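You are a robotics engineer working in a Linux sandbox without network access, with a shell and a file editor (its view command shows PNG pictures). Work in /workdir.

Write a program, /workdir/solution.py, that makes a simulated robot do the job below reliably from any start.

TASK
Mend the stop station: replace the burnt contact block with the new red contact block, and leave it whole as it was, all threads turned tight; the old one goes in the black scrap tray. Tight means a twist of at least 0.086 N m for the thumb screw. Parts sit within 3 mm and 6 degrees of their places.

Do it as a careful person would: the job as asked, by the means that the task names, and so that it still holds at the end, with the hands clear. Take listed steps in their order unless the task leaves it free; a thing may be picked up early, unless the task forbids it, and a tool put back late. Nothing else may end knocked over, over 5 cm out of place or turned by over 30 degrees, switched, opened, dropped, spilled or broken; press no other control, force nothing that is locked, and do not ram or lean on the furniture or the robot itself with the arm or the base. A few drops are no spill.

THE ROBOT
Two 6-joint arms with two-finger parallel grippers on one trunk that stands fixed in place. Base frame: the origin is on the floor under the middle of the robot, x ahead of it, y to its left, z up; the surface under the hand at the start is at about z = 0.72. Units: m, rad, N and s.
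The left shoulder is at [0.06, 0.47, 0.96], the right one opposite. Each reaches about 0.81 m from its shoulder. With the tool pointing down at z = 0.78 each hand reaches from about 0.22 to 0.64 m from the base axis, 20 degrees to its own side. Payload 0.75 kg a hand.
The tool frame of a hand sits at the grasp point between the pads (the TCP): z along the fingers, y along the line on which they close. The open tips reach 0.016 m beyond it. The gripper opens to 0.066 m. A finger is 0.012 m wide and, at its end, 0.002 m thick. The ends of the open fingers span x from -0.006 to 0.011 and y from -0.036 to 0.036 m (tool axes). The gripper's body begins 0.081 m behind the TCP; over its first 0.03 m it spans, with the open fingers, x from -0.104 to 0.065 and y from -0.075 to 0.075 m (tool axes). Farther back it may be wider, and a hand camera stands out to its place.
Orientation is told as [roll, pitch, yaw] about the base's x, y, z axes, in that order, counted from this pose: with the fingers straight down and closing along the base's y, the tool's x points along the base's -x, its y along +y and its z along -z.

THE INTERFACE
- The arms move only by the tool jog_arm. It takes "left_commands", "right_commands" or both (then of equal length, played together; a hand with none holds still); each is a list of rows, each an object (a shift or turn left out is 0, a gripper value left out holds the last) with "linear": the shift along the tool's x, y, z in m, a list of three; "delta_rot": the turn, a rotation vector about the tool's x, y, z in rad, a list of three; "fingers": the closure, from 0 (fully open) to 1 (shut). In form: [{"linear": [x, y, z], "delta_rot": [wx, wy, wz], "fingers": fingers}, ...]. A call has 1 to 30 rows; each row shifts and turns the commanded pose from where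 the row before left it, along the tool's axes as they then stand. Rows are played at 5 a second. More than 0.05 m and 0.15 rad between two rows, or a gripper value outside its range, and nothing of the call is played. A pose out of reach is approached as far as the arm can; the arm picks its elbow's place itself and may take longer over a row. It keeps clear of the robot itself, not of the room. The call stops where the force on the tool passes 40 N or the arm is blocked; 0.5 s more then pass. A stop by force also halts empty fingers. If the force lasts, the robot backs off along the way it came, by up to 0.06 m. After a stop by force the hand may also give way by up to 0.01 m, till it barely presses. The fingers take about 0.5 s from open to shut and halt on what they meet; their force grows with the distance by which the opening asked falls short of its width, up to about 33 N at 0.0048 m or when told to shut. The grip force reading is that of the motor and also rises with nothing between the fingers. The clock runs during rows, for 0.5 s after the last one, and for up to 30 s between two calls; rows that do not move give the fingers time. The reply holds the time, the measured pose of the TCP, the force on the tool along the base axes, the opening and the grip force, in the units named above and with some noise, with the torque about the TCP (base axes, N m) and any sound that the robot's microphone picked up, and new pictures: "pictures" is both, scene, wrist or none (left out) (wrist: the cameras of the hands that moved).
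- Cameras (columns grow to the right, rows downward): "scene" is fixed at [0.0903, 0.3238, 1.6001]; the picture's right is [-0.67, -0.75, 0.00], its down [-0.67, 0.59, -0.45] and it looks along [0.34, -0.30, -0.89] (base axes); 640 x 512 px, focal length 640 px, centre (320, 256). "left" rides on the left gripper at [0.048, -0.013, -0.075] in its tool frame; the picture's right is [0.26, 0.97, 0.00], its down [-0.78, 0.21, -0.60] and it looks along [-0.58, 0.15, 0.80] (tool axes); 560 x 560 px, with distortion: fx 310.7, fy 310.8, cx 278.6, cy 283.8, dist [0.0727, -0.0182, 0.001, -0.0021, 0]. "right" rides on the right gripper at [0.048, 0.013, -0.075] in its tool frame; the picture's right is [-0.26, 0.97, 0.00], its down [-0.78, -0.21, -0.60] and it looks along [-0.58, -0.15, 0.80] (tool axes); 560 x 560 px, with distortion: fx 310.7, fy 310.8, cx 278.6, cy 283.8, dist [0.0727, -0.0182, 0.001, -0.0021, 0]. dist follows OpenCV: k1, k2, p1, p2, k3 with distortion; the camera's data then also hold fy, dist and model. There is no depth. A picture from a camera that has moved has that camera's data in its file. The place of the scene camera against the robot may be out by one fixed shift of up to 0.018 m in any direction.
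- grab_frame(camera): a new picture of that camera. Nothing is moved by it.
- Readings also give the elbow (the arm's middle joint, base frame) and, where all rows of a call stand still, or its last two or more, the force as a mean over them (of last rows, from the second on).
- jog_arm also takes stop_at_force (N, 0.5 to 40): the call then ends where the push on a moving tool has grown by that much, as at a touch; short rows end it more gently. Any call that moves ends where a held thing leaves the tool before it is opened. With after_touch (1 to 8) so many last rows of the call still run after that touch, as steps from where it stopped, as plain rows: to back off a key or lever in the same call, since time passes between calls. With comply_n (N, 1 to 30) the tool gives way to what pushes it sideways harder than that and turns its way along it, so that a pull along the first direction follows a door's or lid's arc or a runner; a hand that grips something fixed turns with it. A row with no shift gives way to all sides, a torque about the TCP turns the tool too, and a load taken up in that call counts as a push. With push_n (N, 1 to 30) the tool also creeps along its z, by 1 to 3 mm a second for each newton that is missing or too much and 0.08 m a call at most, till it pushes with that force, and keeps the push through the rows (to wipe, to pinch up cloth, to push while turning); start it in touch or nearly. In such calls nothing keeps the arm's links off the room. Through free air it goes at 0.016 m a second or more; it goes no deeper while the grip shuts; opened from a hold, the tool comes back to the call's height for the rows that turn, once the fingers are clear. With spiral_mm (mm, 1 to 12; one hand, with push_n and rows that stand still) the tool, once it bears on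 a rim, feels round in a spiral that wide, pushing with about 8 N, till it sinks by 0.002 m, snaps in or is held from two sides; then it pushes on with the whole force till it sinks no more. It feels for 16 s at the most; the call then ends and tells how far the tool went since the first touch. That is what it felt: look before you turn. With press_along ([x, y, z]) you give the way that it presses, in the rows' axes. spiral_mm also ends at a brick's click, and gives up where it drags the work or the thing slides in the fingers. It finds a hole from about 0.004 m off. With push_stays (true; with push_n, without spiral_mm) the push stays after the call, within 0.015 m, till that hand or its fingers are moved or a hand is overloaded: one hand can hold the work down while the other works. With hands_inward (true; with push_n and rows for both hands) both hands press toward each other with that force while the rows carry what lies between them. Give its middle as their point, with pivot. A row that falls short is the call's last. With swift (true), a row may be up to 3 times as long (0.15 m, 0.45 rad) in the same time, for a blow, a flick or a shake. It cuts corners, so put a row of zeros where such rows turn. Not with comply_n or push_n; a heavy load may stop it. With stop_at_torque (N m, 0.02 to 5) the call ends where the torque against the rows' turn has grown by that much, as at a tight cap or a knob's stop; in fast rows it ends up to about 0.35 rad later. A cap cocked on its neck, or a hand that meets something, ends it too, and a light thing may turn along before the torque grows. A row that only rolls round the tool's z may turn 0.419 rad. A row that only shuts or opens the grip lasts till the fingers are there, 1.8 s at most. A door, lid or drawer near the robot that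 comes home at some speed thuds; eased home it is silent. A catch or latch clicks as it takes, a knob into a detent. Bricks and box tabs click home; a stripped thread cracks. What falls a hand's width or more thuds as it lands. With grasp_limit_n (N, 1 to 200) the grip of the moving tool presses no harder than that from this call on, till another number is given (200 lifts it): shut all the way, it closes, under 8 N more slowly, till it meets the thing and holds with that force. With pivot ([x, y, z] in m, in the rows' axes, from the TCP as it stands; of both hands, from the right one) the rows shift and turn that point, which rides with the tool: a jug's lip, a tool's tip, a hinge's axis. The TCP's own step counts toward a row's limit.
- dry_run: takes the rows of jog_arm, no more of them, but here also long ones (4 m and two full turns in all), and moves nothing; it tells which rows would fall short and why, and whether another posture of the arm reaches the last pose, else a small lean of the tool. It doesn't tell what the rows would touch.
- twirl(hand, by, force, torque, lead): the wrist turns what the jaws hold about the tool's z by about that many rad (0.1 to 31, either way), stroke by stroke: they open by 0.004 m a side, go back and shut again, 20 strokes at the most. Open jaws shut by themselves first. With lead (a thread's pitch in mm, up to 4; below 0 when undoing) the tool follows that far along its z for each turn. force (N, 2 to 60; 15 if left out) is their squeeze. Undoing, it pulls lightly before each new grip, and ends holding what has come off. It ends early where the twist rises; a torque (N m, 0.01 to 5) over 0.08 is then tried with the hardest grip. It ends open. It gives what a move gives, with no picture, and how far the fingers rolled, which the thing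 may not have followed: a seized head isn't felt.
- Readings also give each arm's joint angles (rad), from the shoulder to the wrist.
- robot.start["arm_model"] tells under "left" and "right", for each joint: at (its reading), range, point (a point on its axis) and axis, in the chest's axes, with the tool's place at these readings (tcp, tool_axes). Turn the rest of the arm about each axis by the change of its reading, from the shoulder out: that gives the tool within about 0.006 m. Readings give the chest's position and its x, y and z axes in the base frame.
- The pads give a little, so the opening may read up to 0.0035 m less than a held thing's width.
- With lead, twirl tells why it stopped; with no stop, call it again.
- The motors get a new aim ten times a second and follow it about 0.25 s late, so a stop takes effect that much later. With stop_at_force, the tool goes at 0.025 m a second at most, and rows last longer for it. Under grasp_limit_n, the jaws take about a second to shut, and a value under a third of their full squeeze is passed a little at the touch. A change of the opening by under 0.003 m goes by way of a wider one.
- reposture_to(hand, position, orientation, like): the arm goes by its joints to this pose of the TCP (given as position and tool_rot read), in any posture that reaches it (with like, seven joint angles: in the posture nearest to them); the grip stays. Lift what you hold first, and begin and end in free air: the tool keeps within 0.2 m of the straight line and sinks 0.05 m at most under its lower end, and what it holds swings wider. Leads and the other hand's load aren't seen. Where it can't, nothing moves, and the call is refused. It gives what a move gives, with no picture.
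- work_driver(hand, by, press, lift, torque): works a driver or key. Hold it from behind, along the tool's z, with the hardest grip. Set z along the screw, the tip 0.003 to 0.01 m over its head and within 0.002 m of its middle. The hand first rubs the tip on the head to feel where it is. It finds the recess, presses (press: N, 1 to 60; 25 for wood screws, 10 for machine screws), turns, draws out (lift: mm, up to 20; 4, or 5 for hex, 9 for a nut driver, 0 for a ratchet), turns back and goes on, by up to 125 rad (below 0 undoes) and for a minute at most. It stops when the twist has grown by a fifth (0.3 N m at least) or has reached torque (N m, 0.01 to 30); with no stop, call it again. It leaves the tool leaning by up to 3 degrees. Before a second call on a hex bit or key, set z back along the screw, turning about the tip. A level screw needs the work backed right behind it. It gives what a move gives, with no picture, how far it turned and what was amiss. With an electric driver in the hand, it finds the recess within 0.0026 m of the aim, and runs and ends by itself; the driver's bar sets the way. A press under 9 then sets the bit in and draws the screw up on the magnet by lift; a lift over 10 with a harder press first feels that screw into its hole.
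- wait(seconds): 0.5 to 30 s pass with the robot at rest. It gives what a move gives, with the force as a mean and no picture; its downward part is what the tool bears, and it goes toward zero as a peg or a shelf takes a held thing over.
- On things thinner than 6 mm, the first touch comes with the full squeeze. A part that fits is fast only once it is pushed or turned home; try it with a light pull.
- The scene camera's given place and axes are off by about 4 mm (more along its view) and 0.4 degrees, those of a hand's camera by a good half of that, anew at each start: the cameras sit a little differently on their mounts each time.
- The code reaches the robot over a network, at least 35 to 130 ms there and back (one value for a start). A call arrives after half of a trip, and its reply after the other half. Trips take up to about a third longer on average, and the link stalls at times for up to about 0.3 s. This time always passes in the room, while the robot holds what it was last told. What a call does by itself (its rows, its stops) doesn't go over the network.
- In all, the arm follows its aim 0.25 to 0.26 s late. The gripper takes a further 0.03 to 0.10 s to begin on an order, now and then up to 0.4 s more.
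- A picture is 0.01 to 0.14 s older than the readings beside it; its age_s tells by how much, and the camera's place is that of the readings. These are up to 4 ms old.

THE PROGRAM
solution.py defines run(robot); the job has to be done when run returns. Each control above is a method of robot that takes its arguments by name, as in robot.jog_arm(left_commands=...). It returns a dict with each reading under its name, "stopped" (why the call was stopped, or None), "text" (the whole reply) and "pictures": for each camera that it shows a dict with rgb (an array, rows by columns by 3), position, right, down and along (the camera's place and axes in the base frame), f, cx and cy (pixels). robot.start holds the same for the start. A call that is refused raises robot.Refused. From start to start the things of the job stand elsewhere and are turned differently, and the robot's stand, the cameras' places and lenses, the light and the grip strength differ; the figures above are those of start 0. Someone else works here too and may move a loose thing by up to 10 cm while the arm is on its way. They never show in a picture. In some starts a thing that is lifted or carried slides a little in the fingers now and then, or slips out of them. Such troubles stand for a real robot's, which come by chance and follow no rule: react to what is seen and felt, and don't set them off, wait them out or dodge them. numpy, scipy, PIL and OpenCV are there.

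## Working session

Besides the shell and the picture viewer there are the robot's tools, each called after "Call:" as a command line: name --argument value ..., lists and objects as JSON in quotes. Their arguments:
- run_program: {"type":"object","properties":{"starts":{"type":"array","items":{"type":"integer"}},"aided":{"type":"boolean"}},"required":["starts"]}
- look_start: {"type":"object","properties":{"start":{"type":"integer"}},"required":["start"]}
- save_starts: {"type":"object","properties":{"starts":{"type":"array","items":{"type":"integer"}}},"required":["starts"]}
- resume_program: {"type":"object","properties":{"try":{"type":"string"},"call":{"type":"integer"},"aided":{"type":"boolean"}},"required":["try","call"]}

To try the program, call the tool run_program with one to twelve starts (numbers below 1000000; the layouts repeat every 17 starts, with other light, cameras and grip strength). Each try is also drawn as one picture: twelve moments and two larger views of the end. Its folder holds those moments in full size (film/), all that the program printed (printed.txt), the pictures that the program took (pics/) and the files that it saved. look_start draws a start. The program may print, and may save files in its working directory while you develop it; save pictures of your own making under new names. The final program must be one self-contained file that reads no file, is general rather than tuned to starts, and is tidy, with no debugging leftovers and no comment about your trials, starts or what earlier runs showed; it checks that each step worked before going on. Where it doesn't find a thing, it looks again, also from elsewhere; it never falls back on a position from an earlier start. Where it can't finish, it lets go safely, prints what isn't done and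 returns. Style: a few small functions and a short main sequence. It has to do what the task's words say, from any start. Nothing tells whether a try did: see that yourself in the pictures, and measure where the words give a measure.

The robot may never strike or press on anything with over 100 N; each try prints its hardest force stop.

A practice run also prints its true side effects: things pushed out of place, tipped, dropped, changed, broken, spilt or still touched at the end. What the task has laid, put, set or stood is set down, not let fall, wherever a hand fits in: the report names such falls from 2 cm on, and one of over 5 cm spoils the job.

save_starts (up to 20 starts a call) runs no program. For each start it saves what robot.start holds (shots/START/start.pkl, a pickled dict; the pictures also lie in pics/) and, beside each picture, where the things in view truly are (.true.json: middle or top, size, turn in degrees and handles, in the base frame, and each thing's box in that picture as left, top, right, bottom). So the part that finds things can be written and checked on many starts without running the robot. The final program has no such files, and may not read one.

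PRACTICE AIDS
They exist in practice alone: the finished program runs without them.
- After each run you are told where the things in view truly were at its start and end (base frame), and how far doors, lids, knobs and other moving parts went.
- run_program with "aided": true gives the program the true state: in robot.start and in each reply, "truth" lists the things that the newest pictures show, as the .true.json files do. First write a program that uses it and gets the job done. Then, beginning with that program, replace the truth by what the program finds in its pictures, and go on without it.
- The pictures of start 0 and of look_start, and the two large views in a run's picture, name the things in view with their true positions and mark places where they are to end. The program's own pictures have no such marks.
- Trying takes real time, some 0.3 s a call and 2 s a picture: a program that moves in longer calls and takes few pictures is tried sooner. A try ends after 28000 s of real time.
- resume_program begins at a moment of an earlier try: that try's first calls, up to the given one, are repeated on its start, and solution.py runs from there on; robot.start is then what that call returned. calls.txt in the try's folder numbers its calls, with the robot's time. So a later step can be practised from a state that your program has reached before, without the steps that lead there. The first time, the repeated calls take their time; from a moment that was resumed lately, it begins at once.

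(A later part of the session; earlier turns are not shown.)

```bash
cd /workdir; cat dev/f_job.py
```

```text
# ---------------------------------------------------------------- the job

STANDS = [(0, (0.3, 0.5)), (0, (0.3, 0.3)), (0, (0.42, 0.25)), (0, (0.32, 0.05)), (1, (0.34, 0.0))]


def loose_block(name, shape):
    faces = tuple(block_faces(shape))
    return Thing(name, spread=SMALL, leans=(0, 10, 20, 25, 30), faces=faces, **faces[0])


def by_the_ends(thing):
    """A block as it is gripped the long way."""
    length = np.ptp(thing.points[:, 1])
    return replace(thing, yaws=(0, np.pi), width=length - MM, opening=length + 9 * MM)


class Job:
    """The hands, the things, and the steps; each step can be begun again after a trouble."""

    def __init__(self, robot):
        self.hands = self.left, self.right = Hand(robot, 'left'), Hand(robot, 'right')
        self.left.other, self.right.other = self.right, self.left
        self.lid = Thing('lid', LID, LARGE, period=2 * np.pi, height=75, yaws=(0,), width=0.03, opening=0.045)
        self.plate = Thing('plate', PLATE, LARGE, height=56, yaws=(np.pi / 2,), width=0.055, squeeze=18)
        self.new, self.burnt = loose_block('new block', block('red')), loose_block('burnt block', BURNT)
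        self.base, self.tray = Thing('base', BOSSES + PLATE, LARGE), Thing('tray', TRAY, SMALL)
        self.station, self.on_table, self.caught = self.lid, [self.lid], set(SCREWS)
        self.home = self.free = self.seat = self.sound = None

    def refresh(self, thing):
        """Looks for a thing, unless its place is known."""
        if not thing.sure:
            find(self.hands, thing, [other for other in self.on_table if other not in (thing, self.tray)])

    def find_things(self):
        for thing in (self.new, self.tray):
            self.refresh(thing)
            self.on_table += [thing] * (thing not in self.on_table)

    def calibrate(self):
        calibrate(self.hands, self.lid)
        self.home, self.lid.sure = self.lid.place, True

    def survey(self):
        self.refresh(self.lid)
        self.free = survey([(self.hands[k], point, EYES[0]) for k, point in STANDS], self.lid)

    def free_places(self, thing, yaws, margin):
        """The places for a thing, and the room at each, with a margin round the other things of the job."""
        others = [other for other in self.on_table if other is not thing]
        return free_places(self.free & np.all([other.beside(FIELD, margin) for other in others], 0), thing, yaws)

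    def overreach(self, places):
        """By how much the station, at these places (x, y, yaw), lies beyond what the hands reach."""
        def at(x, y):
            spun = (x + 1j * y) * MM * np.exp(1j * places[:, 2])
            return places[:, :2] + np.c_[spun.real, spun.imag]

        far = [np.minimum(*(hand.distance(at(*screw)) for hand in self.hands)) - 0.592 for screw in SCREWS]
        near = [TRUNK_FRONT + 0.085 - at(*screw)[:, 0] for screw in SCREWS]
        return np.max([*far, *near, self.right.distance(at(50, 0)) - 0.705, self.left.distance(at(0, 0)) - 0.58], 0)

    def slide_station(self, place):
        """Slides the shut station over the table by the collar of its middle button."""
        hand, lid = self.left, self.lid
        grasp(hand, lid, grip_on(hand, lid, lid), lid)
        hold = inv(hand.pose) @ lid.place
        hand.move(raised(lid.place, 3 * MM) @ inv(hold), 0.002)
        hand.settle(raised(place, 3 * MM) @ inv(hold), 2 * MM, 0.006)
        hand.move(place @ inv(hold), 0.002)
        hand.load, hand.hold = lid, hold
        release(hand, 0)
        look(hand, lid)

    def draw_station_near(self):
        self.refresh(self.lid)
        now = np.r_[self.lid.place[:2, 3], yaw_of(self.lid.place)]
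        if self.overreach(now[None])[0] > 0:
            self.survey()
            places, room = self.free_places(self.lid, now[2] + np.arange(-24, 25, 6) * DEG, 0.012)
            beyond = self.overreach(places)
            cost = np.linalg.norm((places - now) * [1, 1, 0.1], axis=1)
            cost += 2 * np.maximum(0.012 - room, 0) + 3 * np.maximum(beyond + 0.012, 0)
            self.slide_station(cheapest(places, cost, (room > 4 * MM) & (beyond < -3 * MM), 'station'))

    def slide_station_back(self):
        self.refresh(self.lid)
        moved = difference(self.lid.place, self.home)
        if np.linalg.norm(moved[:2]) > 0.02 or abs(moved[5]) > 10 * DEG:
            self.slide_station(self.home)

    def screw_hand(self, screw):
        self.refresh(self.lid)
        left, right = (hand.distance(self.lid.at(*screw, 0)) for hand in self.hands)
        return self.left if left < max(0.57, right) else self.right

    def undo(self, screw):
        """Turns a screw till it is out of its thread; it stays in the lid."""
        hand, lid = self.screw_hand(screw), self.lid
        rise = np.clip(screw_rise(hand, lid, screw) - 1, 0, TRAVEL)
        reach_screw(hand, lid, screw, -1)
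        for k in range(min(8, 2 + int((TRAVEL - rise) / PITCH * 2 * np.pi / STROKE))):
            angle = stroke(hand, lid, screw, rise, -1, 18 if k else FULL)
            rise = min(rise + PITCH * angle / (2 * np.pi), TRAVEL)
        if screw_rise(hand, lid, screw) < 0.6 * TRAVEL:
            raise Trouble('the screw has not come up')
        self.caught.discard(screw)

    def tighten(self, screw):
        hand, lid = self.screw_hand(screw), self.lid
        rise = np.clip(screw_rise(hand, lid, screw), 0, TRAVEL)
        reach_screw(hand, lid, screw, 1)
        for k in range(12):
            angle = stroke(hand, lid, screw, rise, 1, 30, stop_at_torque=TIGHT)
            rise = max(rise - PITCH * angle / (2 * np.pi), 0)
            if (angle < STROKE - 0.2 or k >= 6) and max(pull_tight(hand, lid, screw, rise) for _ in range(2)) >= TIGHT:
                break
        else:
            raise Trouble('the screw does not get tight')
        if screw_rise(hand, lid, screw) > 0.4 * TRAVEL:
            raise Trouble('the screw has not gone down')

    def shut(self):
        """Whether the lid sits on the base. Each time that it comes to, its screws catch in their threads."""
        lid = self.lid
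        if self.station is self.base and self.left.load is not lid:
            self.refresh(lid)
            if seated(lid, self.base):
                lid.rest, lid.fallen, self.station, self.caught = 0, False, lid, set(SCREWS)
                self.on_table = [thing for thing in self.on_table if thing not in (lid, self.base)] + [lid]
        return self.station is lid

    def lower_lid(self):
        carry(self.left, self.base.place)
        push_home(self.left, self.base, np.eye(4), 11.5, 5)
        look(self.left, self.lid)

    def take(self, thing):
        """Gets the lid or the plate into the left hand."""
        if self.left.load is not thing:
            self.refresh(thing)
            grasp(self.left, thing, grip_on(self.left, thing, self.station), thing)
            if thing is self.station:
                self.base.place, self.base.sure, self.station = thing.level, True, self.base
                self.on_table.append(self.base)
            lift(self.left, thing)

    def storing_place(self, thing):
        """A free place near the left arm, and out of the right arm's way, for the lid or the plate."""
        now = np.r_[self.station.place[:2, 3], yaw_of(self.station.place)]
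        places, room = self.free_places(thing, now[2] + np.arange(-45, 91, 15) * DEG, 0.022)
        cost = np.linalg.norm((places - now) * [1, 1, 0.08], axis=1) + 12 * np.maximum(0.02 - room, 0)
        handy = (abs(self.left.distance(places) - 0.38) < 0.14) & (self.right.distance(places) > 0.86)
        return cheapest(places, cost, handy & (room > 4 * MM), thing.name)

    def meeting_place(self, thing):
        """A free place for a block that one hand reaches upright, and the other by leaning along the block."""
        places, room = self.free_places(thing, [hand.bearing((0.35, 0)) + np.pi / 2 for hand in self.hands], 8 * MM)
        by_left = places[:, 2] == places[0, 2]
        left, right = (hand.distance(places) for hand in self.hands)
        leaning, straight = np.where(by_left, [left, right], [right, left])
        cost = 8 * np.maximum(0.028 - room, 0) + np.maximum(left, 0.56) + 0.5 * np.maximum(right, 0.56)
        handy = (leaning < 0.645) & (straight < 0.575) & (places[:, 0] > TRUNK_FRONT + 0.095)
        return cheapest(places, cost, handy & (room > 8 * MM), thing.name)

    def put_down(self, hand):
        thing = hand.load
        place = self.storing_place(thing) if thing in (self.lid, self.plate) else self.meeting_place(thing)
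        try:
            place = landing(hand, place, self.station, thing.leans)
            carry(hand, place)
            if thing is self.lid and gone(scene(hand), self.base):
                self.lower_lid()
                raise Trouble('the base has come up with the lid')
            set_down(hand, place)
        except Trouble:
            self.free &= np.linalg.norm(FIELD - place[:3, 3], axis=2) > 0.01
            raise
        self.on_table += [thing] * (thing not in self.on_table)
        look(hand, thing)

    def lay_aside(self, thing):
        if thing.place is None:
            thing.place, thing.sure = self.base.level, True
        self.take(thing)
        self.put_down(self.left)

    def take_lid_off(self):
        if self.shut():
            for screw in sorted(self.caught):
                self.undo(screw)
        self.lay_aside(self.lid)

    def take_back(self, thing):
        """Gets the lid or the plate squarely into the left hand; if it lies askew it is first laid flat."""
        self.refresh(self.base)
        self.refresh(thing)
        if thing.askew:
            self.lay_aside(thing)
        self.take(thing)

    def find_burnt_seat(self):
        """Tells the two red seats apart: only the sound block has a white plunger."""
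        hand, base = self.left, self.base
        base.shape = open_base(hidden=RED_SEATS)
        self.refresh(base)
        local = upright([-0.04, 0, 0.1], np.pi / 2)
        hand.hover(base.place @ local)
        hand.fingers(OPEN)
        view = approach(hand, base, local, (10,))
        plungers = [apply(base.place, box(2, 2, 34, 34, x)) for x in RED_SEATS]
        white = view.sample(view.layer('white'), np.array(plungers))[0].mean(1)
        if white.min() > 0.6 * white.max():
            raise Trouble('the burnt block cannot be told from the sound one')
        burnt, sound = np.array(RED_SEATS)[white.argsort()]
        self.seat, self.sound = pose(p=np.array([burnt, 0, SEAT_FLOOR]) * MM), sound
        base.shape = open_base([sound], [burnt])

    def pull_burnt(self):
        hand, base, burnt = self.left, self.base, self.burnt
        if burnt.place is not None:
            return
        self.refresh(base)
        hold_down(self.right, base, self.seat)
        seated = replace(burnt, leans=(0,), place=base.place @ self.seat)
        grasp(hand, seated, grip_on(hand, seated, base), base)
        start = hand.pose
        for _ in range(4):
            if hand.pose[2, 3] < start[2, 3] + 9 * MM:
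                hand.move(raised(start, 0.013), 0.002)
        if 'pop' not in hand.heard + self.right.heard:
            hand.move(start, 0.002)
            raise Trouble('the burnt block does not come out')
        burnt.place, burnt.sure, base.shape = hand.pose @ inv(start) @ seated.place, True, open_base([self.sound])
        self.right.state = 'busy'
        lift(hand, burnt)

    def fetch(self, hand, thing):
        """Gets a block into a hand; if that has no proper grip on it there, the block is first moved."""
        if thing not in (hand.load, hand.other.load):
            self.refresh(thing)
            for way, taker in product((thing, by_the_ends(thing)), (hand, hand.other)):
                grip = grip_on(taker, way, self.station)
                if grip is not None:
                    break
            grasp(taker, way, grip, thing)
            lift(taker, thing)
        holder = hand if hand.load is thing else hand.other
        if holder is not hand or hand.span > thing.opening:
            self.put_down(holder)
            grasp(hand, thing, grip_on(hand, thing, self.station), thing)
            lift(hand, thing)

    def in_tray(self, hand):
        return on_table(*self.tray.place[:2, 3], hand.bearing(self.tray.place[:3, 3]) + np.pi / 2)

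    def scrap_burnt(self):
        burnt, tray = self.burnt, self.tray
        self.refresh(tray)
        hand = self.left if self.left.distance(tray.place[:3, 3]) < 0.69 else self.right
        self.fetch(hand, burnt)
        carry(hand, landing(hand, self.in_tray(hand), self.station, burnt.leans))
        look(hand, tray, 0.03)
        set_down(hand, landing(hand, self.in_tray(hand), self.station, burnt.leans), 4 * MM)
        if rust_in(hand.view(), tray) < 120:
            burnt.sure = False
            raise Trouble('the burnt block does not show in the tray')
        self.on_table = [thing for thing in self.on_table if thing is not burnt]

    def fit_new(self):
        hand, base, new = self.left, self.base, self.new
        self.refresh(base)
        self.refresh(new)
        if new.shape is not new.faces[0]['shape']:
            raise Trouble('the new block has fallen over')
        self.fetch(hand, new)
        seat = inv(base.place) @ landing(hand, base.place @ self.seat, base)
        carry(hand, base.place @ seat)
        approach(hand, base, seat, (45, 19, 11))
        push_home(hand, base, seat, SEAT_RIM - SEAT_FLOOR, 10)
        base.shape = open_base(RED_SEATS)
        self.on_table.remove(new)

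    def fit_plate(self):
        hand, base = self.left, self.base
        self.take_back(self.plate)
        carry(hand, base.place)
        approach(hand, base, np.eye(4), (50, 13))
        push_home(hand, base, np.eye(4), 7.5, 4)
        look(hand, self.plate)
        if not seated(self.plate, base):
            raise Trouble('the plate does not sit flat on the base')
        base.shape, base.place = BOSSES + PLATE, self.plate.place
        self.on_table.remove(self.plate)

    def fit_lid(self):
        hand, base = self.left, self.base
        if not self.shut():
            self.take_back(self.lid)
            far, near = (pose(p=[0, y, 0]) for y in (0.088, -0.1))
            aside = far if hand.distance((base.place @ far)[:3, 3]) < 0.58 else near
            carry(hand, base.place @ aside)
            approach(hand, base, aside, (52,))
            self.lower_lid()
        if not self.shut():
            raise Trouble('the lid does not sit flat on the base')

    def back_off(self):
        """After a trouble: lets go of what is not being carried, and rises clear."""
        for hand in self.hands:
            if hand.state != 'parked':
                hand.jog([STILL] * 5)
                if hand.lost:
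                    hand.load.sure, hand.load.fallen = False, True
                    release(hand, -hand.load.points[:, 2].min())
                if not hand.load and hand.gap > 2 * MM:
                    hand.fingers(min(hand.gap + 0.01, OPEN))
                hand.rise(hand.pose[2, 3] + 0.02, 0.005)
                hand.rise(carry_height(hand) if hand.load else CLEAR)

    def insist(self, step, *args):
        """Does a step, trying again after a trouble. False if it can't be done."""
        for attempt in range(6):
            try:
                if attempt:
                    self.back_off()
                step(*args)
                return True
            except (Trouble, self.left.robot.Refused) as trouble:
                print('Trouble:', trouble)
        return False

    def leave(self):
        """Sets down what the hands still hold, and takes them clear."""
        self.back_off()
        for hand in self.hands:
            if hand.load:
                self.put_down(hand)
            hand.park()


def cheapest(places, cost, allowed, name):
    if not allowed.any():
        raise Trouble(f'there is no free place for the {name}')
    return on_table(*places[allowed][cost[allowed].argmin()])


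def run(robot):
    job = Job(robot)
    steps = [('find the station', job.calibrate),
             ('find the new block and the tray', job.find_things),
             ('draw the station into reach', job.draw_station_near),
             *(('undo a screw', job.undo, screw) for screw in SCREWS),
             ('find room on the table', job.survey),
             ('take the lid off', job.take_lid_off),
             ('take the plate off', job.lay_aside, job.plate),
             ('find the burnt block', job.find_burnt_seat),
             ('pull the burnt block', job.pull_burnt),
             ('put the burnt block in the tray', job.scrap_burnt),
             ('fit the new block', job.fit_new),
             ('put the plate back', job.fit_plate),
             ('put the lid back', job.fit_lid),
             *(('tighten a screw', job.tighten, screw) for screw in SCREWS),
             ('slide the station back', job.slide_station_back)]
    while steps and job.insist(*steps[0][1:]):
        steps.pop(0)
    job.insist(job.leave)
    print('Not done: ' + '; '.join(step[0] for step in steps) if steps else 'Done.')
```

```bash
cd /workdir; cat dev/e_hand.py
```

```text
# ---------------------------------------------------------------- handling things

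CARRY = 0.075                       # height of a carried thing's underside over the table
OFF_PAD = pose(p=[-3 * MM, 0, 0])   # from the middle of the pads to the tool's frame
HEAD_TOP, HEAD_GRIP, HEAD_OPEN = 72, 79, 0.025
PITCH, TRAVEL, STROKE = 0.8, 5, 5.5
TIGHT = 0.086                       # the twist, N m, from which a screw counts as tight


def approach(hand, thing, local, heights):
    """Brings the tool, or its load, down by steps (mm) to a pose in a thing's frame, measuring the thing at each."""
    for height in heights:
        target = thing.place @ raised(local, height * MM) @ inv(hand.hold)
        hand.settle(hand.drawn_in(target) if height > 15 else target, (0.6 + height / 25) * MM, (6 + height / 3) * MM)
        if height == 0:
            hand.relax()
        view = look(hand, thing, 0.03 * (height > 40))
    return view


def handiest(hand, groups, tool_for, station):
    """From the first group with a choice in reach, the one that keeps the gripper's broad side nearest the station."""
    def cost(choice):
        tool = tool_for(choice)
        roll = wrap(yaw_of(tool) - hand.bearing(tool[:3, 3]))
        return np.linalg.norm((apply(tool, [-0.1, 0, 0]) - station.place[:3, 3])[:2]) + 0.04 * abs(roll)

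    for spare, group in product((8 * MM, 1 * MM), groups):
        choices = [c for c in group if all(hand.reaches(hand.farther(tool_for(c), by)) for by in (spare, -spare))]
        if choices:
            return min(choices, key=cost)
    return None


def grip_on(hand, thing, station):
    """The tool's pose in a thing's frame at which the hand can grip it, as squarely as it may; or None."""
    def grip(yaw, lean, righted):
        tilt = rot(righted * difference(inv(thing.place) @ thing.level, np.eye(4))[3:])
        return pose(tilt, [0, 0, thing.height * MM]) @ upright([0, 0, 0], yaw) @ pose(rot([0, lean * DEG, 0])) @ OFF_PAD

    groups = ([grip(yaw, sign * lean, righted) for yaw in thing.yaws for sign in (1, -1)]
              for lean in thing.leans for righted in (0, 0.35, 0.7, 1)[:4 if thing.askew else 1])
    return handiest(hand, groups, lambda grip: thing.place @ grip, station)


def landing(hand, place, station, leans=(0,)):
    """The pose in which the hand can set its load down on a place, tipping it as little as it may."""
    groups = ([turned(place, flip) @ pose(rot([sign * lean * DEG, 0, 0]))
               for flip in np.arange(len(hand.load.yaws)) * np.pi for sign in (1, -1)] for lean in leans)
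    choice = handiest(hand, groups, lambda choice: choice @ inv(hand.hold), station)
    if choice is None:
        raise Trouble(f'the place for the {hand.load.name} is out of reach')
    return choice


def grasp(hand, thing, grip, guide):
    """Shuts the fingers on a thing, steering by a guide: the thing itself, or what it sits in."""
    if grip is None:
        raise Trouble(f'the {thing.name} is out of reach')
    inside = inv(guide.place) @ thing.place
    above = thing.place @ raised(grip, 0.05)
    hand.hover(above, max(above[2, 3], CLEAR))
    hand.fingers(thing.opening)
    approach(hand, guide, inside @ grip, (45, 20, 0))
    thing.place = guide.place @ inside
    hand.fingers(0, thing.squeeze)
    if abs(hand.gap - thing.width) > 3 * MM:
        raise Trouble(f'the fingers missed the {thing.name}')
    hand.span = hand.gap


def carry_height(hand):
    """The height of the tool at which its load clears the things on the table."""
    return hand.pose[2, 3] + TABLE + CARRY - apply(hand.pose @ hand.hold, hand.load.points)[:, 2].min()


def lift(hand, thing):
    hand.load, hand.hold = thing, inv(hand.pose) @ thing.place
    hand.rise(hand.pose[2, 3] + 0.015, 0.003)
    hand.rise(carry_height(hand), 0.012)
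    picture(hand)


def carry(hand, place):
    hand.hover(place @ inv(hand.hold), carry_height(hand))


def release(hand, rest):
    """Opens the fingers and draws them up; the load then rests with its frame this high over the table."""
    thing = hand.load
    thing.place, thing.rest = hand.pose @ hand.hold, rest
    hand.load, hand.hold = None, np.eye(4)
    hand.fingers(max(thing.opening, hand.span + 8 * MM))
    hand.rise(hand.pose[2, 3] + 0.035, 0.007)


def set_down(hand, place, floor=0):
    """Lowers the load until a floor (so high over the table) bears it, and lets go."""
    thing = hand.load
    place = raised(place, TABLE + floor - apply(place, thing.points)[:, 2].min())
    carry(hand, place)
    hand.move(raised(place, 0.012) @ inv(hand.hold), 0.012)
    hand.move(raised(place, 0.001) @ inv(hand.hold), 0.003)
    hand.press(4)
    if (hand.pose @ hand.hold)[2, 3] > place[2, 3] + 7 * MM:
        raise Trouble(f'the {thing.name} met something on its way down')
    release(hand, floor - thing.points[:, 2].min())
    thing.fallen = False


def push_home(hand, base, seat, mouth, force):
    """Steps the load down into a seat, which begins to guide it at the height of its mouth (mm), and lets go."""
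    def stands_off(height):
        return 'snap' not in hand.heard and (hand.pose @ hand.hold - base.place @ seat)[2, 3] > height

    thing, hand.heard = hand.load, ''
    hand.settle(raised(base.place @ seat, (mouth + 4) * MM) @ inv(hand.hold), 0.5 * MM, 0.004)
    for height in np.arange(mouth + 2.5, -0.6, -1.5) * MM:
        for _ in range(4):
            hand.move(raised(base.place @ seat, height) @ inv(hand.hold), 0.001)
            if not stands_off(height + 2.5 * MM):
                break
        else:
            raise Trouble(f'the {thing.name} jams on its way in')
    hand.press(force)
    if stands_off(2.5 * MM):
        raise Trouble(f'the {thing.name} does not go home')
    release(hand, seat[2, 3])


def seated(thing, base):
    """Whether the lid or the plate sits flat on the base."""
    miss = difference(thing.place, base.place)
    return np.linalg.norm(miss[:2]) < 0.02 and abs(miss[2]) < 3 * MM and np.linalg.norm(miss[3:5]) < 2 * DEG


def rust_in(view, tray):
    """How much (square mm) of the tray's inside shows the colour of the burnt block."""
    inside = np.dstack(np.meshgrid(np.arange(-44, 45), np.arange(-32, 33), [18])) * MM
    rust, shows = view.sample(view.layer('rust'), apply(tray.place, inside))
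    return ((rust > 40) & shows).sum()


def leaning_in(hand, base, seat):
    """A pose in the base's frame with the fingertips on the blue block, a bent wrist, and room over a seat."""
    def cost(tool):
        pressed = raised(base.place @ tool, -5 * MM)
        if not hand.reaches(pressed):
            return np.inf
        joints = hand.joints_for(pressed)
        apart = abs(apply(inv(seat) @ tool, np.vstack([RAIL, PADDLE])))[:, None, :2] - [[0.08, 0.022], [0.028, 0.104]]
        room = np.linalg.norm(np.maximum(apart, 0), axis=2).min()
        return 0.03 * abs(joints[3]) - 0.15 * min(joints[4], 0.5) - 2 * min(room, 0.035)

    turns = [rot([0, 0, yaw * DEG]) @ rot([0, -lean * DEG, 0]) @ DOWN @ rot([0, 0, roll * DEG])
             for roll in (0, 45, -45) for lean in (45, 38, 31) for yaw in range(135, 226, 15)]
    return min((pose(R, np.array([51, -10, 32]) * MM - R @ [7.5 * MM, 0, 16.4 * MM]) for R in turns), key=cost)


def hold_down(hand, base, seat):
    """Presses the base to the table with shut fingers, so that the other hand can pull a block from a seat."""
    place, local = base.place, leaning_in(hand, base, seat)
    hand.other.park()
    hand.rise(HIGH)
    hand.move(hand.drawn_in(raised(base.place @ local, 0.16)))
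    approach(hand, base, local, (70,))
    hand.fingers(0)
    approach(hand, base, local, (25, 7))
    for height in (4, 1.5, -0.5):
        hand.move(raised(base.place @ local, height * MM), 0.002)
    hand.press(8, push_stays=True)
    if hand.pose[2, 3] < (base.place @ local)[2, 3] - 6 * MM:
        raise Trouble('the fingers slid off the blue block')
    hand.state, base.place = 'pressing', place


def screw_rise(hand, lid, screw):
    """How far (mm) a screw's head stands over the lid: the height at which its far rim shows against the yellow."""
    inward = np.arctan2(-screw[1] / 26, -screw[0] / 95)
    tools = [upright(np.r_[screw, 105] * MM, inward + turn * DEG) @ pose(p=[0.012, 0, 0]) for turn in (0, 35, -35)]
    local = next((tool for tool in tools if hand.reaches(hand.drawn_in(lid.place @ tool))), tools[0])
    hand.hover(lid.place @ local)
    hand.fingers(OPEN)
    hand.settle(hand.drawn_in(lid.place @ local), 3 * MM, 0.02)
    view = look(hand, lid, 0.03)
    away = np.array(screw) * MM - apply(inv(lid.place), view.camera[:3, 3])[:2]
    a, rises = np.meshgrid(np.arctan2(away[1], away[0]) + np.linspace(-0.8, 0.8, 21), np.arange(-3, 15, 0.25))
    inner, outer = (view.sample(view.layer('yellow'), apply(lid.place, MM * np.dstack(
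        [screw[0] + r * np.cos(a), screw[1] + r * np.sin(a), HEAD_TOP + rises])))[0] for r in (7.4, 8.6))
    return rises[(outer - inner).mean(1).argmax(), 0]


def over_screw(hand, lid, screw, height, way):
    """The tool over a screw, its wrist wound up for a stroke (way 1 tightens, -1 undoes)."""
    point = lid.at(*screw, height)
    return upright(point, hand.bearing(point) + way * STROKE / 2)


def reach_screw(hand, lid, screw, way):
    hand.hover(over_screw(hand, lid, screw, HEAD_GRIP, way))
    hand.fingers(HEAD_OPEN)
    hand.settle(over_screw(hand, lid, screw, HEAD_GRIP + 22, way), 1.5 * MM, 0.02)


def turn_screw(hand, lid, screw, rise, rows, squeeze, **stop):
    """Grips a screw's head and rolls the wrist. Gives the angle by which it rolled."""
    look(hand, lid)
    target = upright(lid.at(*screw, HEAD_GRIP + rise), yaw_of(hand.pose))
    if not hand.near(target, 1.5 * MM):
        hand.settle(target, 0.9 * MM)
        hand.relax()
    before = hand.joints[5]
    stopped = hand.jog([grip_row(0)] + rows + [STILL], grasp_limit_n=squeeze, **stop)['stopped']
    if stopped:
        hand.lead = np.zeros(6)
    if not 0.012 < hand.gap < 0.018 or (stopped and 'torque' not in stopped):
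        raise Trouble('the fingers lost the screw')
    return abs(hand.joints[5] - before)


def stroke(hand, lid, screw, rise, way, squeeze, **stop):
    """Turns a screw as far as the wrist goes, lets go and winds the wrist back. Gives the angle that it turned."""
    angle = turn_screw(hand, lid, screw, rise, roll_rows(way * STROKE), squeeze, **stop)
    hand.play([grip_row(HEAD_OPEN)] + roll_rows(-way * (angle if angle < STROKE - 0.05 else STROKE)))
    return angle


def pull_tight(hand, lid, screw, rise):
    """Turns a screw slowly on, so that the fingers slip if it is home. Gives the twist that it took."""
    turn_screw(hand, lid, screw, rise, roll_rows(0.15) * 6, 30)
    gripped = hand.twist()
    hand.fingers(HEAD_OPEN)
    twist = gripped - hand.twist()
    hand.play(roll_rows(-0.9))
    return twist
```

```bash
cd /workdir; cat dev/c_arm.py; cat dev/a_geom.py
```

```text
# ---------------------------------------------------------------- moving

JOINTS = [0, 1, 3, 4, 5, 6]
STICK = np.array([2.5, 29, 7, 2.6, 2.8, 2.8]) * 1e-3        # by how much a joint's aim must lead before it moves
MISREAD = np.array([1.2, 0.5, 0.7, 3, 1.7, 2]) * DEG        # by how much a joint's reading is usually off
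RAIL, PADDLE = box(20, 80, -91, -89), box(22, 28, -111, -81, -82)       # the gripper's wide parts, in the tool frame
TRUNK_FRONT, TRUNK_TOP = 0.19, 0.875
OPEN, FULL = 0.066, 200
STILL = {'linear': [0, 0, 0]}
CLEAR, HIGH = TABLE + 0.125, TABLE + 0.25                   # heights over the things at hand, and over the furniture
EYES = [(0.08, 0, 0.33), (0.22, 0.08, 0.36), (0, -0.08, 0.33), (0.14, -0.03, 0.24), (0.03, 0.03, 0.23)]


def grip_row(gap):
    return {'fingers': float(np.clip(1 - gap / OPEN, 0, 1))}


def roll_rows(angle):
    n = int(abs(angle) / 0.41) + 1
    return [{'delta_rot': [0, 0, angle / n]}] * n


class Hand:
    """One arm. Its poses are true ones: its joints' readings are corrected by what its camera has shown."""

    def __init__(self, robot, side):
        self.robot, self.side, self.other = robot, side, None
        model, chest = robot.start['arm_model'][side], np.array(robot.start['chest position'])
        self.zero, self.limits = np.array(model['at'])[JOINTS], np.array(model['range'])[JOINTS]
        self.points, self.axes = np.array(model['point'])[JOINTS] + chest, np.array(model['axis'])[JOINTS]
        self.axes /= np.linalg.norm(self.axes, axis=1)[:, None]
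        self.home = pose(Rotation.from_matrix(np.array(model['tool_axes']).T).as_matrix(), model['tcp'] + chest)
        self.limits += np.outer([0.05, 0.025, 0.25, 0.05, 0.05, 0.05], [1, -1])
        self.limits[3], self.limits[4, 0] = (-1.6, 1.6), 0.25               # a straight wrist would flip over
        self.shoulder, self.offsets, self.lead = self.points[1], np.zeros(6), np.zeros(6)
        self.load, self.hold, self.span, self.state, self.heard = None, np.eye(4), 0, 'busy', ''
        self.note(robot.start)
        self.mount = inv(self.pose) @ View(robot.start['pictures'][side]).camera

    def note(self, reply):
        """Takes in the readings of a reply."""
        turn = Rotation.from_euler('xyz', reply[self.side + '_tool_rot']).as_matrix()
        read = pose(turn @ DOWN, reply[self.side + '_position'])
        self.joints = self.solve(read, np.array(reply[self.side + '_joint angles'])[JOINTS])
        self.gap = reply[self.side + '_finger_gap']
        self.heard += str(reply.get('heard') or '')
        return reply

    @property
    def pose(self):
        return self.forward(self.joints + self.offsets)[0]

    def bearing(self, point):
        return np.arctan2(point[1] - self.shoulder[1], point[0] - self.shoulder[0])

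    def distance(self, points):
        return np.linalg.norm(np.asarray(points)[..., :2] - self.shoulder[:2], axis=-1)

    def forward(self, joints):
        """The tool's pose at these joint angles, and its Jacobian."""
        T, axes, points = np.eye(4), [], []
        for R, axis, point in zip(rot(self.axes * (joints - self.zero)[:, None]), self.axes, self.points):
            axes.append(T[:3, :3] @ axis)
            points.append(apply(T, point))
            T = T @ pose(R, point - R @ point)
        T = T @ self.home
        return T, np.vstack([np.cross(axes, T[:3, 3] - points).T, np.transpose(axes)])

    def solve(self, target, joints):
        for _ in range(25):
            T, J = self.forward(joints)
            miss = difference(target, T)
            if abs(miss).max() < 1e-6:
                break
            step = np.linalg.solve(J.T @ J + 1e-5 * np.eye(6), J.T @ miss)
            joints = joints + step / max(1, abs(step).max() / 0.4)
        return joints

    def joints_for(self, target):
        """The joint readings for a pose; None where it is out of reach."""
        bearing = self.bearing(target[:3, 3])
        swing, roll = bearing * self.axes[0, 2], wrap(yaw_of(target) - bearing) * np.sign(self.axes[5, 2])
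        true = self.solve(target, np.array([swing, 0.5, 1.4, 0, 1.2, roll]))
        joints = true - self.offsets
        fits = ((joints > self.limits[:, 0]) & (joints < self.limits[:, 1])).all()
        return joints if fits and abs(difference(target, self.forward(true)[0])).max() < 1e-4 else None

    def reaches(self, target):
        """Whether a pose is in reach, with the gripper clear of the trunk."""
        joints = self.joints_for(target)
        if joints is None:
            return False
        body = apply(self.forward(joints)[0], np.vstack([RAIL, PADDLE * [0.7, 0.5, 1]]))
        return ((body[:, 0] > TRUNK_FRONT) | (body[:, 2] > TRUNK_TOP)).all()

    def farther(self, target, by):
        """A pose moved straight away from the shoulder."""
        return pose(p=rot([0, 0, self.bearing(target[:3, 3])]) @ [by, 0, 0]) @ target

    @property
    def lost(self):
        """Whether the fingers have come together since they took up their load."""
        return self.load is not None and abs(self.gap - self.span) > 4 * MM

    def jog(self, rows, **options):
        self.state = 'busy'
        return self.note(self.robot.jog_arm(**{self.side + '_commands': rows}, **options))

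    def play(self, rows, **options):
        """Plays rows that must not be cut short."""
        for i in range(0, len(rows), 30):
            stopped = self.jog(rows[i:i + 30], **options)['stopped']
            if stopped:
                self.lead = np.zeros(6)
                raise Trouble(f'the {self.side} hand was {stopped}')

    def follow(self, path):
        """Plays a list of aims, the first of which is the present one."""
        steps = [inv(a) @ b for a, b in zip(path, path[1:])]
        self.play([{'linear': T[:3, 3].tolist(), 'delta_rot': rotvec(T[:3, :3]).tolist()} for T in steps])

    def move(self, target, step=0.03):
        """Goes straight to a pose, leading each joint by as much as its friction holds it back."""
        goal = self.joints_for(target)
        if goal is None:
            raise Trouble(f'the {self.side} hand cannot reach {target[:3, 3].round(3)}')
        stick = STICK * [1, self.distance(apply(target, [0, 0, -0.12])), 1, 1, 1, 1]  # the shoulder's grows with reach
        aim = goal + stick * np.clip((goal - self.joints) / 1.5e-3, -1, 1)
        first, last = self.forward(self.joints + self.lead)[0], self.forward(aim)[0]
        turn = (aim[0] - self.joints[0]) * self.axes[0, 2] + (aim[5] - self.joints[5]) * self.axes[5, 2]
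        turn += wrap(yaw_of(last) - yaw_of(first) - turn)
        rest = difference(last, nudged(first, np.r_[0, 0, 0, 0, 0, turn]))
        step *= min(1, goal[2] / 1.4, max(self.joints[2], 0.3) / 1.4)       # a stretched elbow has to turn faster
        n = int(max(np.linalg.norm(rest[:3]) / step, (abs(turn) + np.linalg.norm(rest[3:])) / 0.13)) + 1
        self.follow([nudged(nudged(first, np.r_[0, 0, 0, 0, 0, turn * t]), rest * t) for t in np.linspace(0, 1, n + 1)])
        self.lead = np.clip(aim - self.joints, -stick, stick)
        if not self.near(target, 0.03):
            raise Trouble(f'the {self.side} hand fell short of {target[:3, 3].round(3)}')

    def near(self, target, slack):
        miss = difference(target, self.pose)
        return np.linalg.norm(miss[:3]) < slack and np.linalg.norm(miss[3:]) < slack / 0.07

    def settle(self, target, slack=0.7 * MM, step=0.007):
        """Moves to a pose and corrects until the readings agree with it."""
        for _ in range(6):
            if not self.near(target, slack):
                self.move(target, step)

    def relax(self):
        """Takes the lead off the joints, so that they do not creep on."""
        self.follow([self.forward(self.joints + self.lead)[0], self.forward(self.joints)[0]])
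        self.lead = np.zeros(6)

    def press(self, force, **options):
        """Creeps straight down until the tool, or what it holds, presses with this force."""
        self.play([STILL] * 10, push_n=force, press_along=(-self.pose[2, :3]).tolist(), **options)

    def drawn_in(self, target):
        """The pose, drawn toward the shoulder till it is in reach."""
        nearer = (self.farther(target, -5 * MM * k) for k in range(60))
        return next((T for T in nearer if self.joints_for(T) is not None), target)

    def rise(self, z, step=0.03):
        if self.pose[2, 3] < z - 5 * MM:
            self.move(self.drawn_in(raised(self.pose, z - self.pose[2, 3])), step)

    def hover(self, target, z=CLEAR):
        """Goes up to a clear height, and across to over a pose."""
        self.other.park()
        self.rise(z)
        self.move(self.drawn_in(raised(target, z - target[2, 3])), 0.015 if self.load else 0.03)

    def overlook(self, point, eye=EYES[0]):
        """Goes to where the camera has a point in view; the eye is told as (back, aside, up) from the point."""
        self.other.park()
        back = max(min(eye[0], self.distance(point) - 0.2), 0.03)
        for more in np.arange(0, 0.4, 0.02):
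            sight = rot([0, 0, self.bearing(point)]) @ [back + more, -eye[1], -eye[2]]
            lean = np.arctan2(np.hypot(*sight[:2]), eye[2]) - 19 * DEG
            R = rot([0, 0, np.arctan2(sight[1], sight[0])]) @ rot([0, -lean, 0]) @ DOWN
            target = pose(R, np.r_[point[:2], TABLE] - sight - R @ self.mount[:3, 3])
            if self.reaches(target):
                break
        self.rise(CLEAR)
        self.move(target)

    def park(self):
        if self.state == 'busy':
            self.rise(CLEAR)
            self.rise(HIGH)
            self.move(upright([self.shoulder[0] + 0.27, self.shoulder[1], HIGH + 0.07], 0))
            self.state = 'parked'

    def fingers(self, gap, squeeze=FULL):
        self.play([grip_row(gap)], grasp_limit_n=squeeze)

    def twist(self):
        """The torque on the tool about the vertical, as a mean of some readings."""
        return np.mean([self.jog([STILL])[self.side + '_wrist_torque'][2] for _ in range(6)])

    def view(self):
        """A new picture from the hand."""
        view = View(self.jog([STILL] * 2, pictures='wrist')['pictures'][self.side])
        view.camera = self.pose @ self.mount
        for hand in (self,) if self.other.state == 'parked' else (self, self.other):
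            view.covers += [apply(inv(view.camera) @ hand.pose, body) for body in finger_bodies(hand.gap)]
        return view
"""Mends the stop station: opens it, swaps the burnt contact block for the new one, and closes it again."""
from dataclasses import dataclass, replace
from itertools import product

import cv2
import numpy as np
from scipy.ndimage import gaussian_filter1d, map_coordinates
from scipy.optimize import least_squares
from scipy.spatial.transform import Rotation

MM, DEG = 1e-3, np.pi / 180
TABLE = 0.72
DOWN = np.diag([-1.0, 1.0, -1.0])


class Trouble(Exception):
    """A step that could not be done."""


# ---------------------------------------------------------------- geometry

def rot(v):
    return Rotation.from_rotvec(v).as_matrix()


def rotvec(R):
    return Rotation.from_matrix(R).as_rotvec()


def pose(R=np.eye(3), p=(0, 0, 0)):
    T = np.eye(4)
    T[:3, :3], T[:3, 3] = R, p
    return T


def inv(T):
    return pose(T[:3, :3].T, -T[:3, :3].T @ T[:3, 3])


def apply(T, points):
    return np.asarray(points) @ T[:3, :3].T + T[:3, 3]


def nudged(T, x):
    """T shifted by x[:3] and turned about its own origin by x[3:], both in the outer axes."""
    return pose(rot(x[3:]) @ T[:3, :3], T[:3, 3] + x[:3])


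def difference(A, B):
    """The nudge that takes B to A."""
    return np.r_[A[:3, 3] - B[:3, 3], rotvec(A[:3, :3] @ B[:3, :3].T)]


def raised(T, dz):
    return pose(T[:3, :3], T[:3, 3] + [0, 0, dz])


def turned(T, angle):
    return T @ pose(rot([0, 0, angle]))


def on_table(x, y, yaw):
    return pose(rot([0, 0, yaw]), [x, y, TABLE])


def yaw_of(T):
    return np.arctan2(-T[0, 1], T[1, 1])


def wrap(angle, period=2 * np.pi):
    return (angle + period / 2) % period - period / 2


def upright(p, yaw):
    """The tool at p, fingers straight down."""
    return pose(rot([0, 0, yaw]) @ DOWN, p)


def lathe(x, y, profile, n=32):
    """Points of an upright round body; all in mm, the profile as (radius, height) pairs."""
    a = np.arange(n) * 2 * np.pi / n
    return MM * np.vstack([np.c_[x + r * np.cos(a), y + r * np.sin(a), np.full(n, z)] for r, z in profile])


def box(half_x, half_y, z0, z1, x=0, y=0, bevel=0):
    """Corners of a box with bevelled edges; all in mm."""
    signs = np.array([[a, b, c] for a in (-1, 1) for b in (-1, 1) for c in (-1, 1)])
    halves = np.array([half_x, half_y, (z1 - z0) / 2]) - (bevel * (1 - np.eye(3)) if bevel else np.zeros((1, 3)))
    return MM * ((halves[:, None] * signs).reshape(-1, 3) + [x, y, (z0 + z1) / 2])
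```

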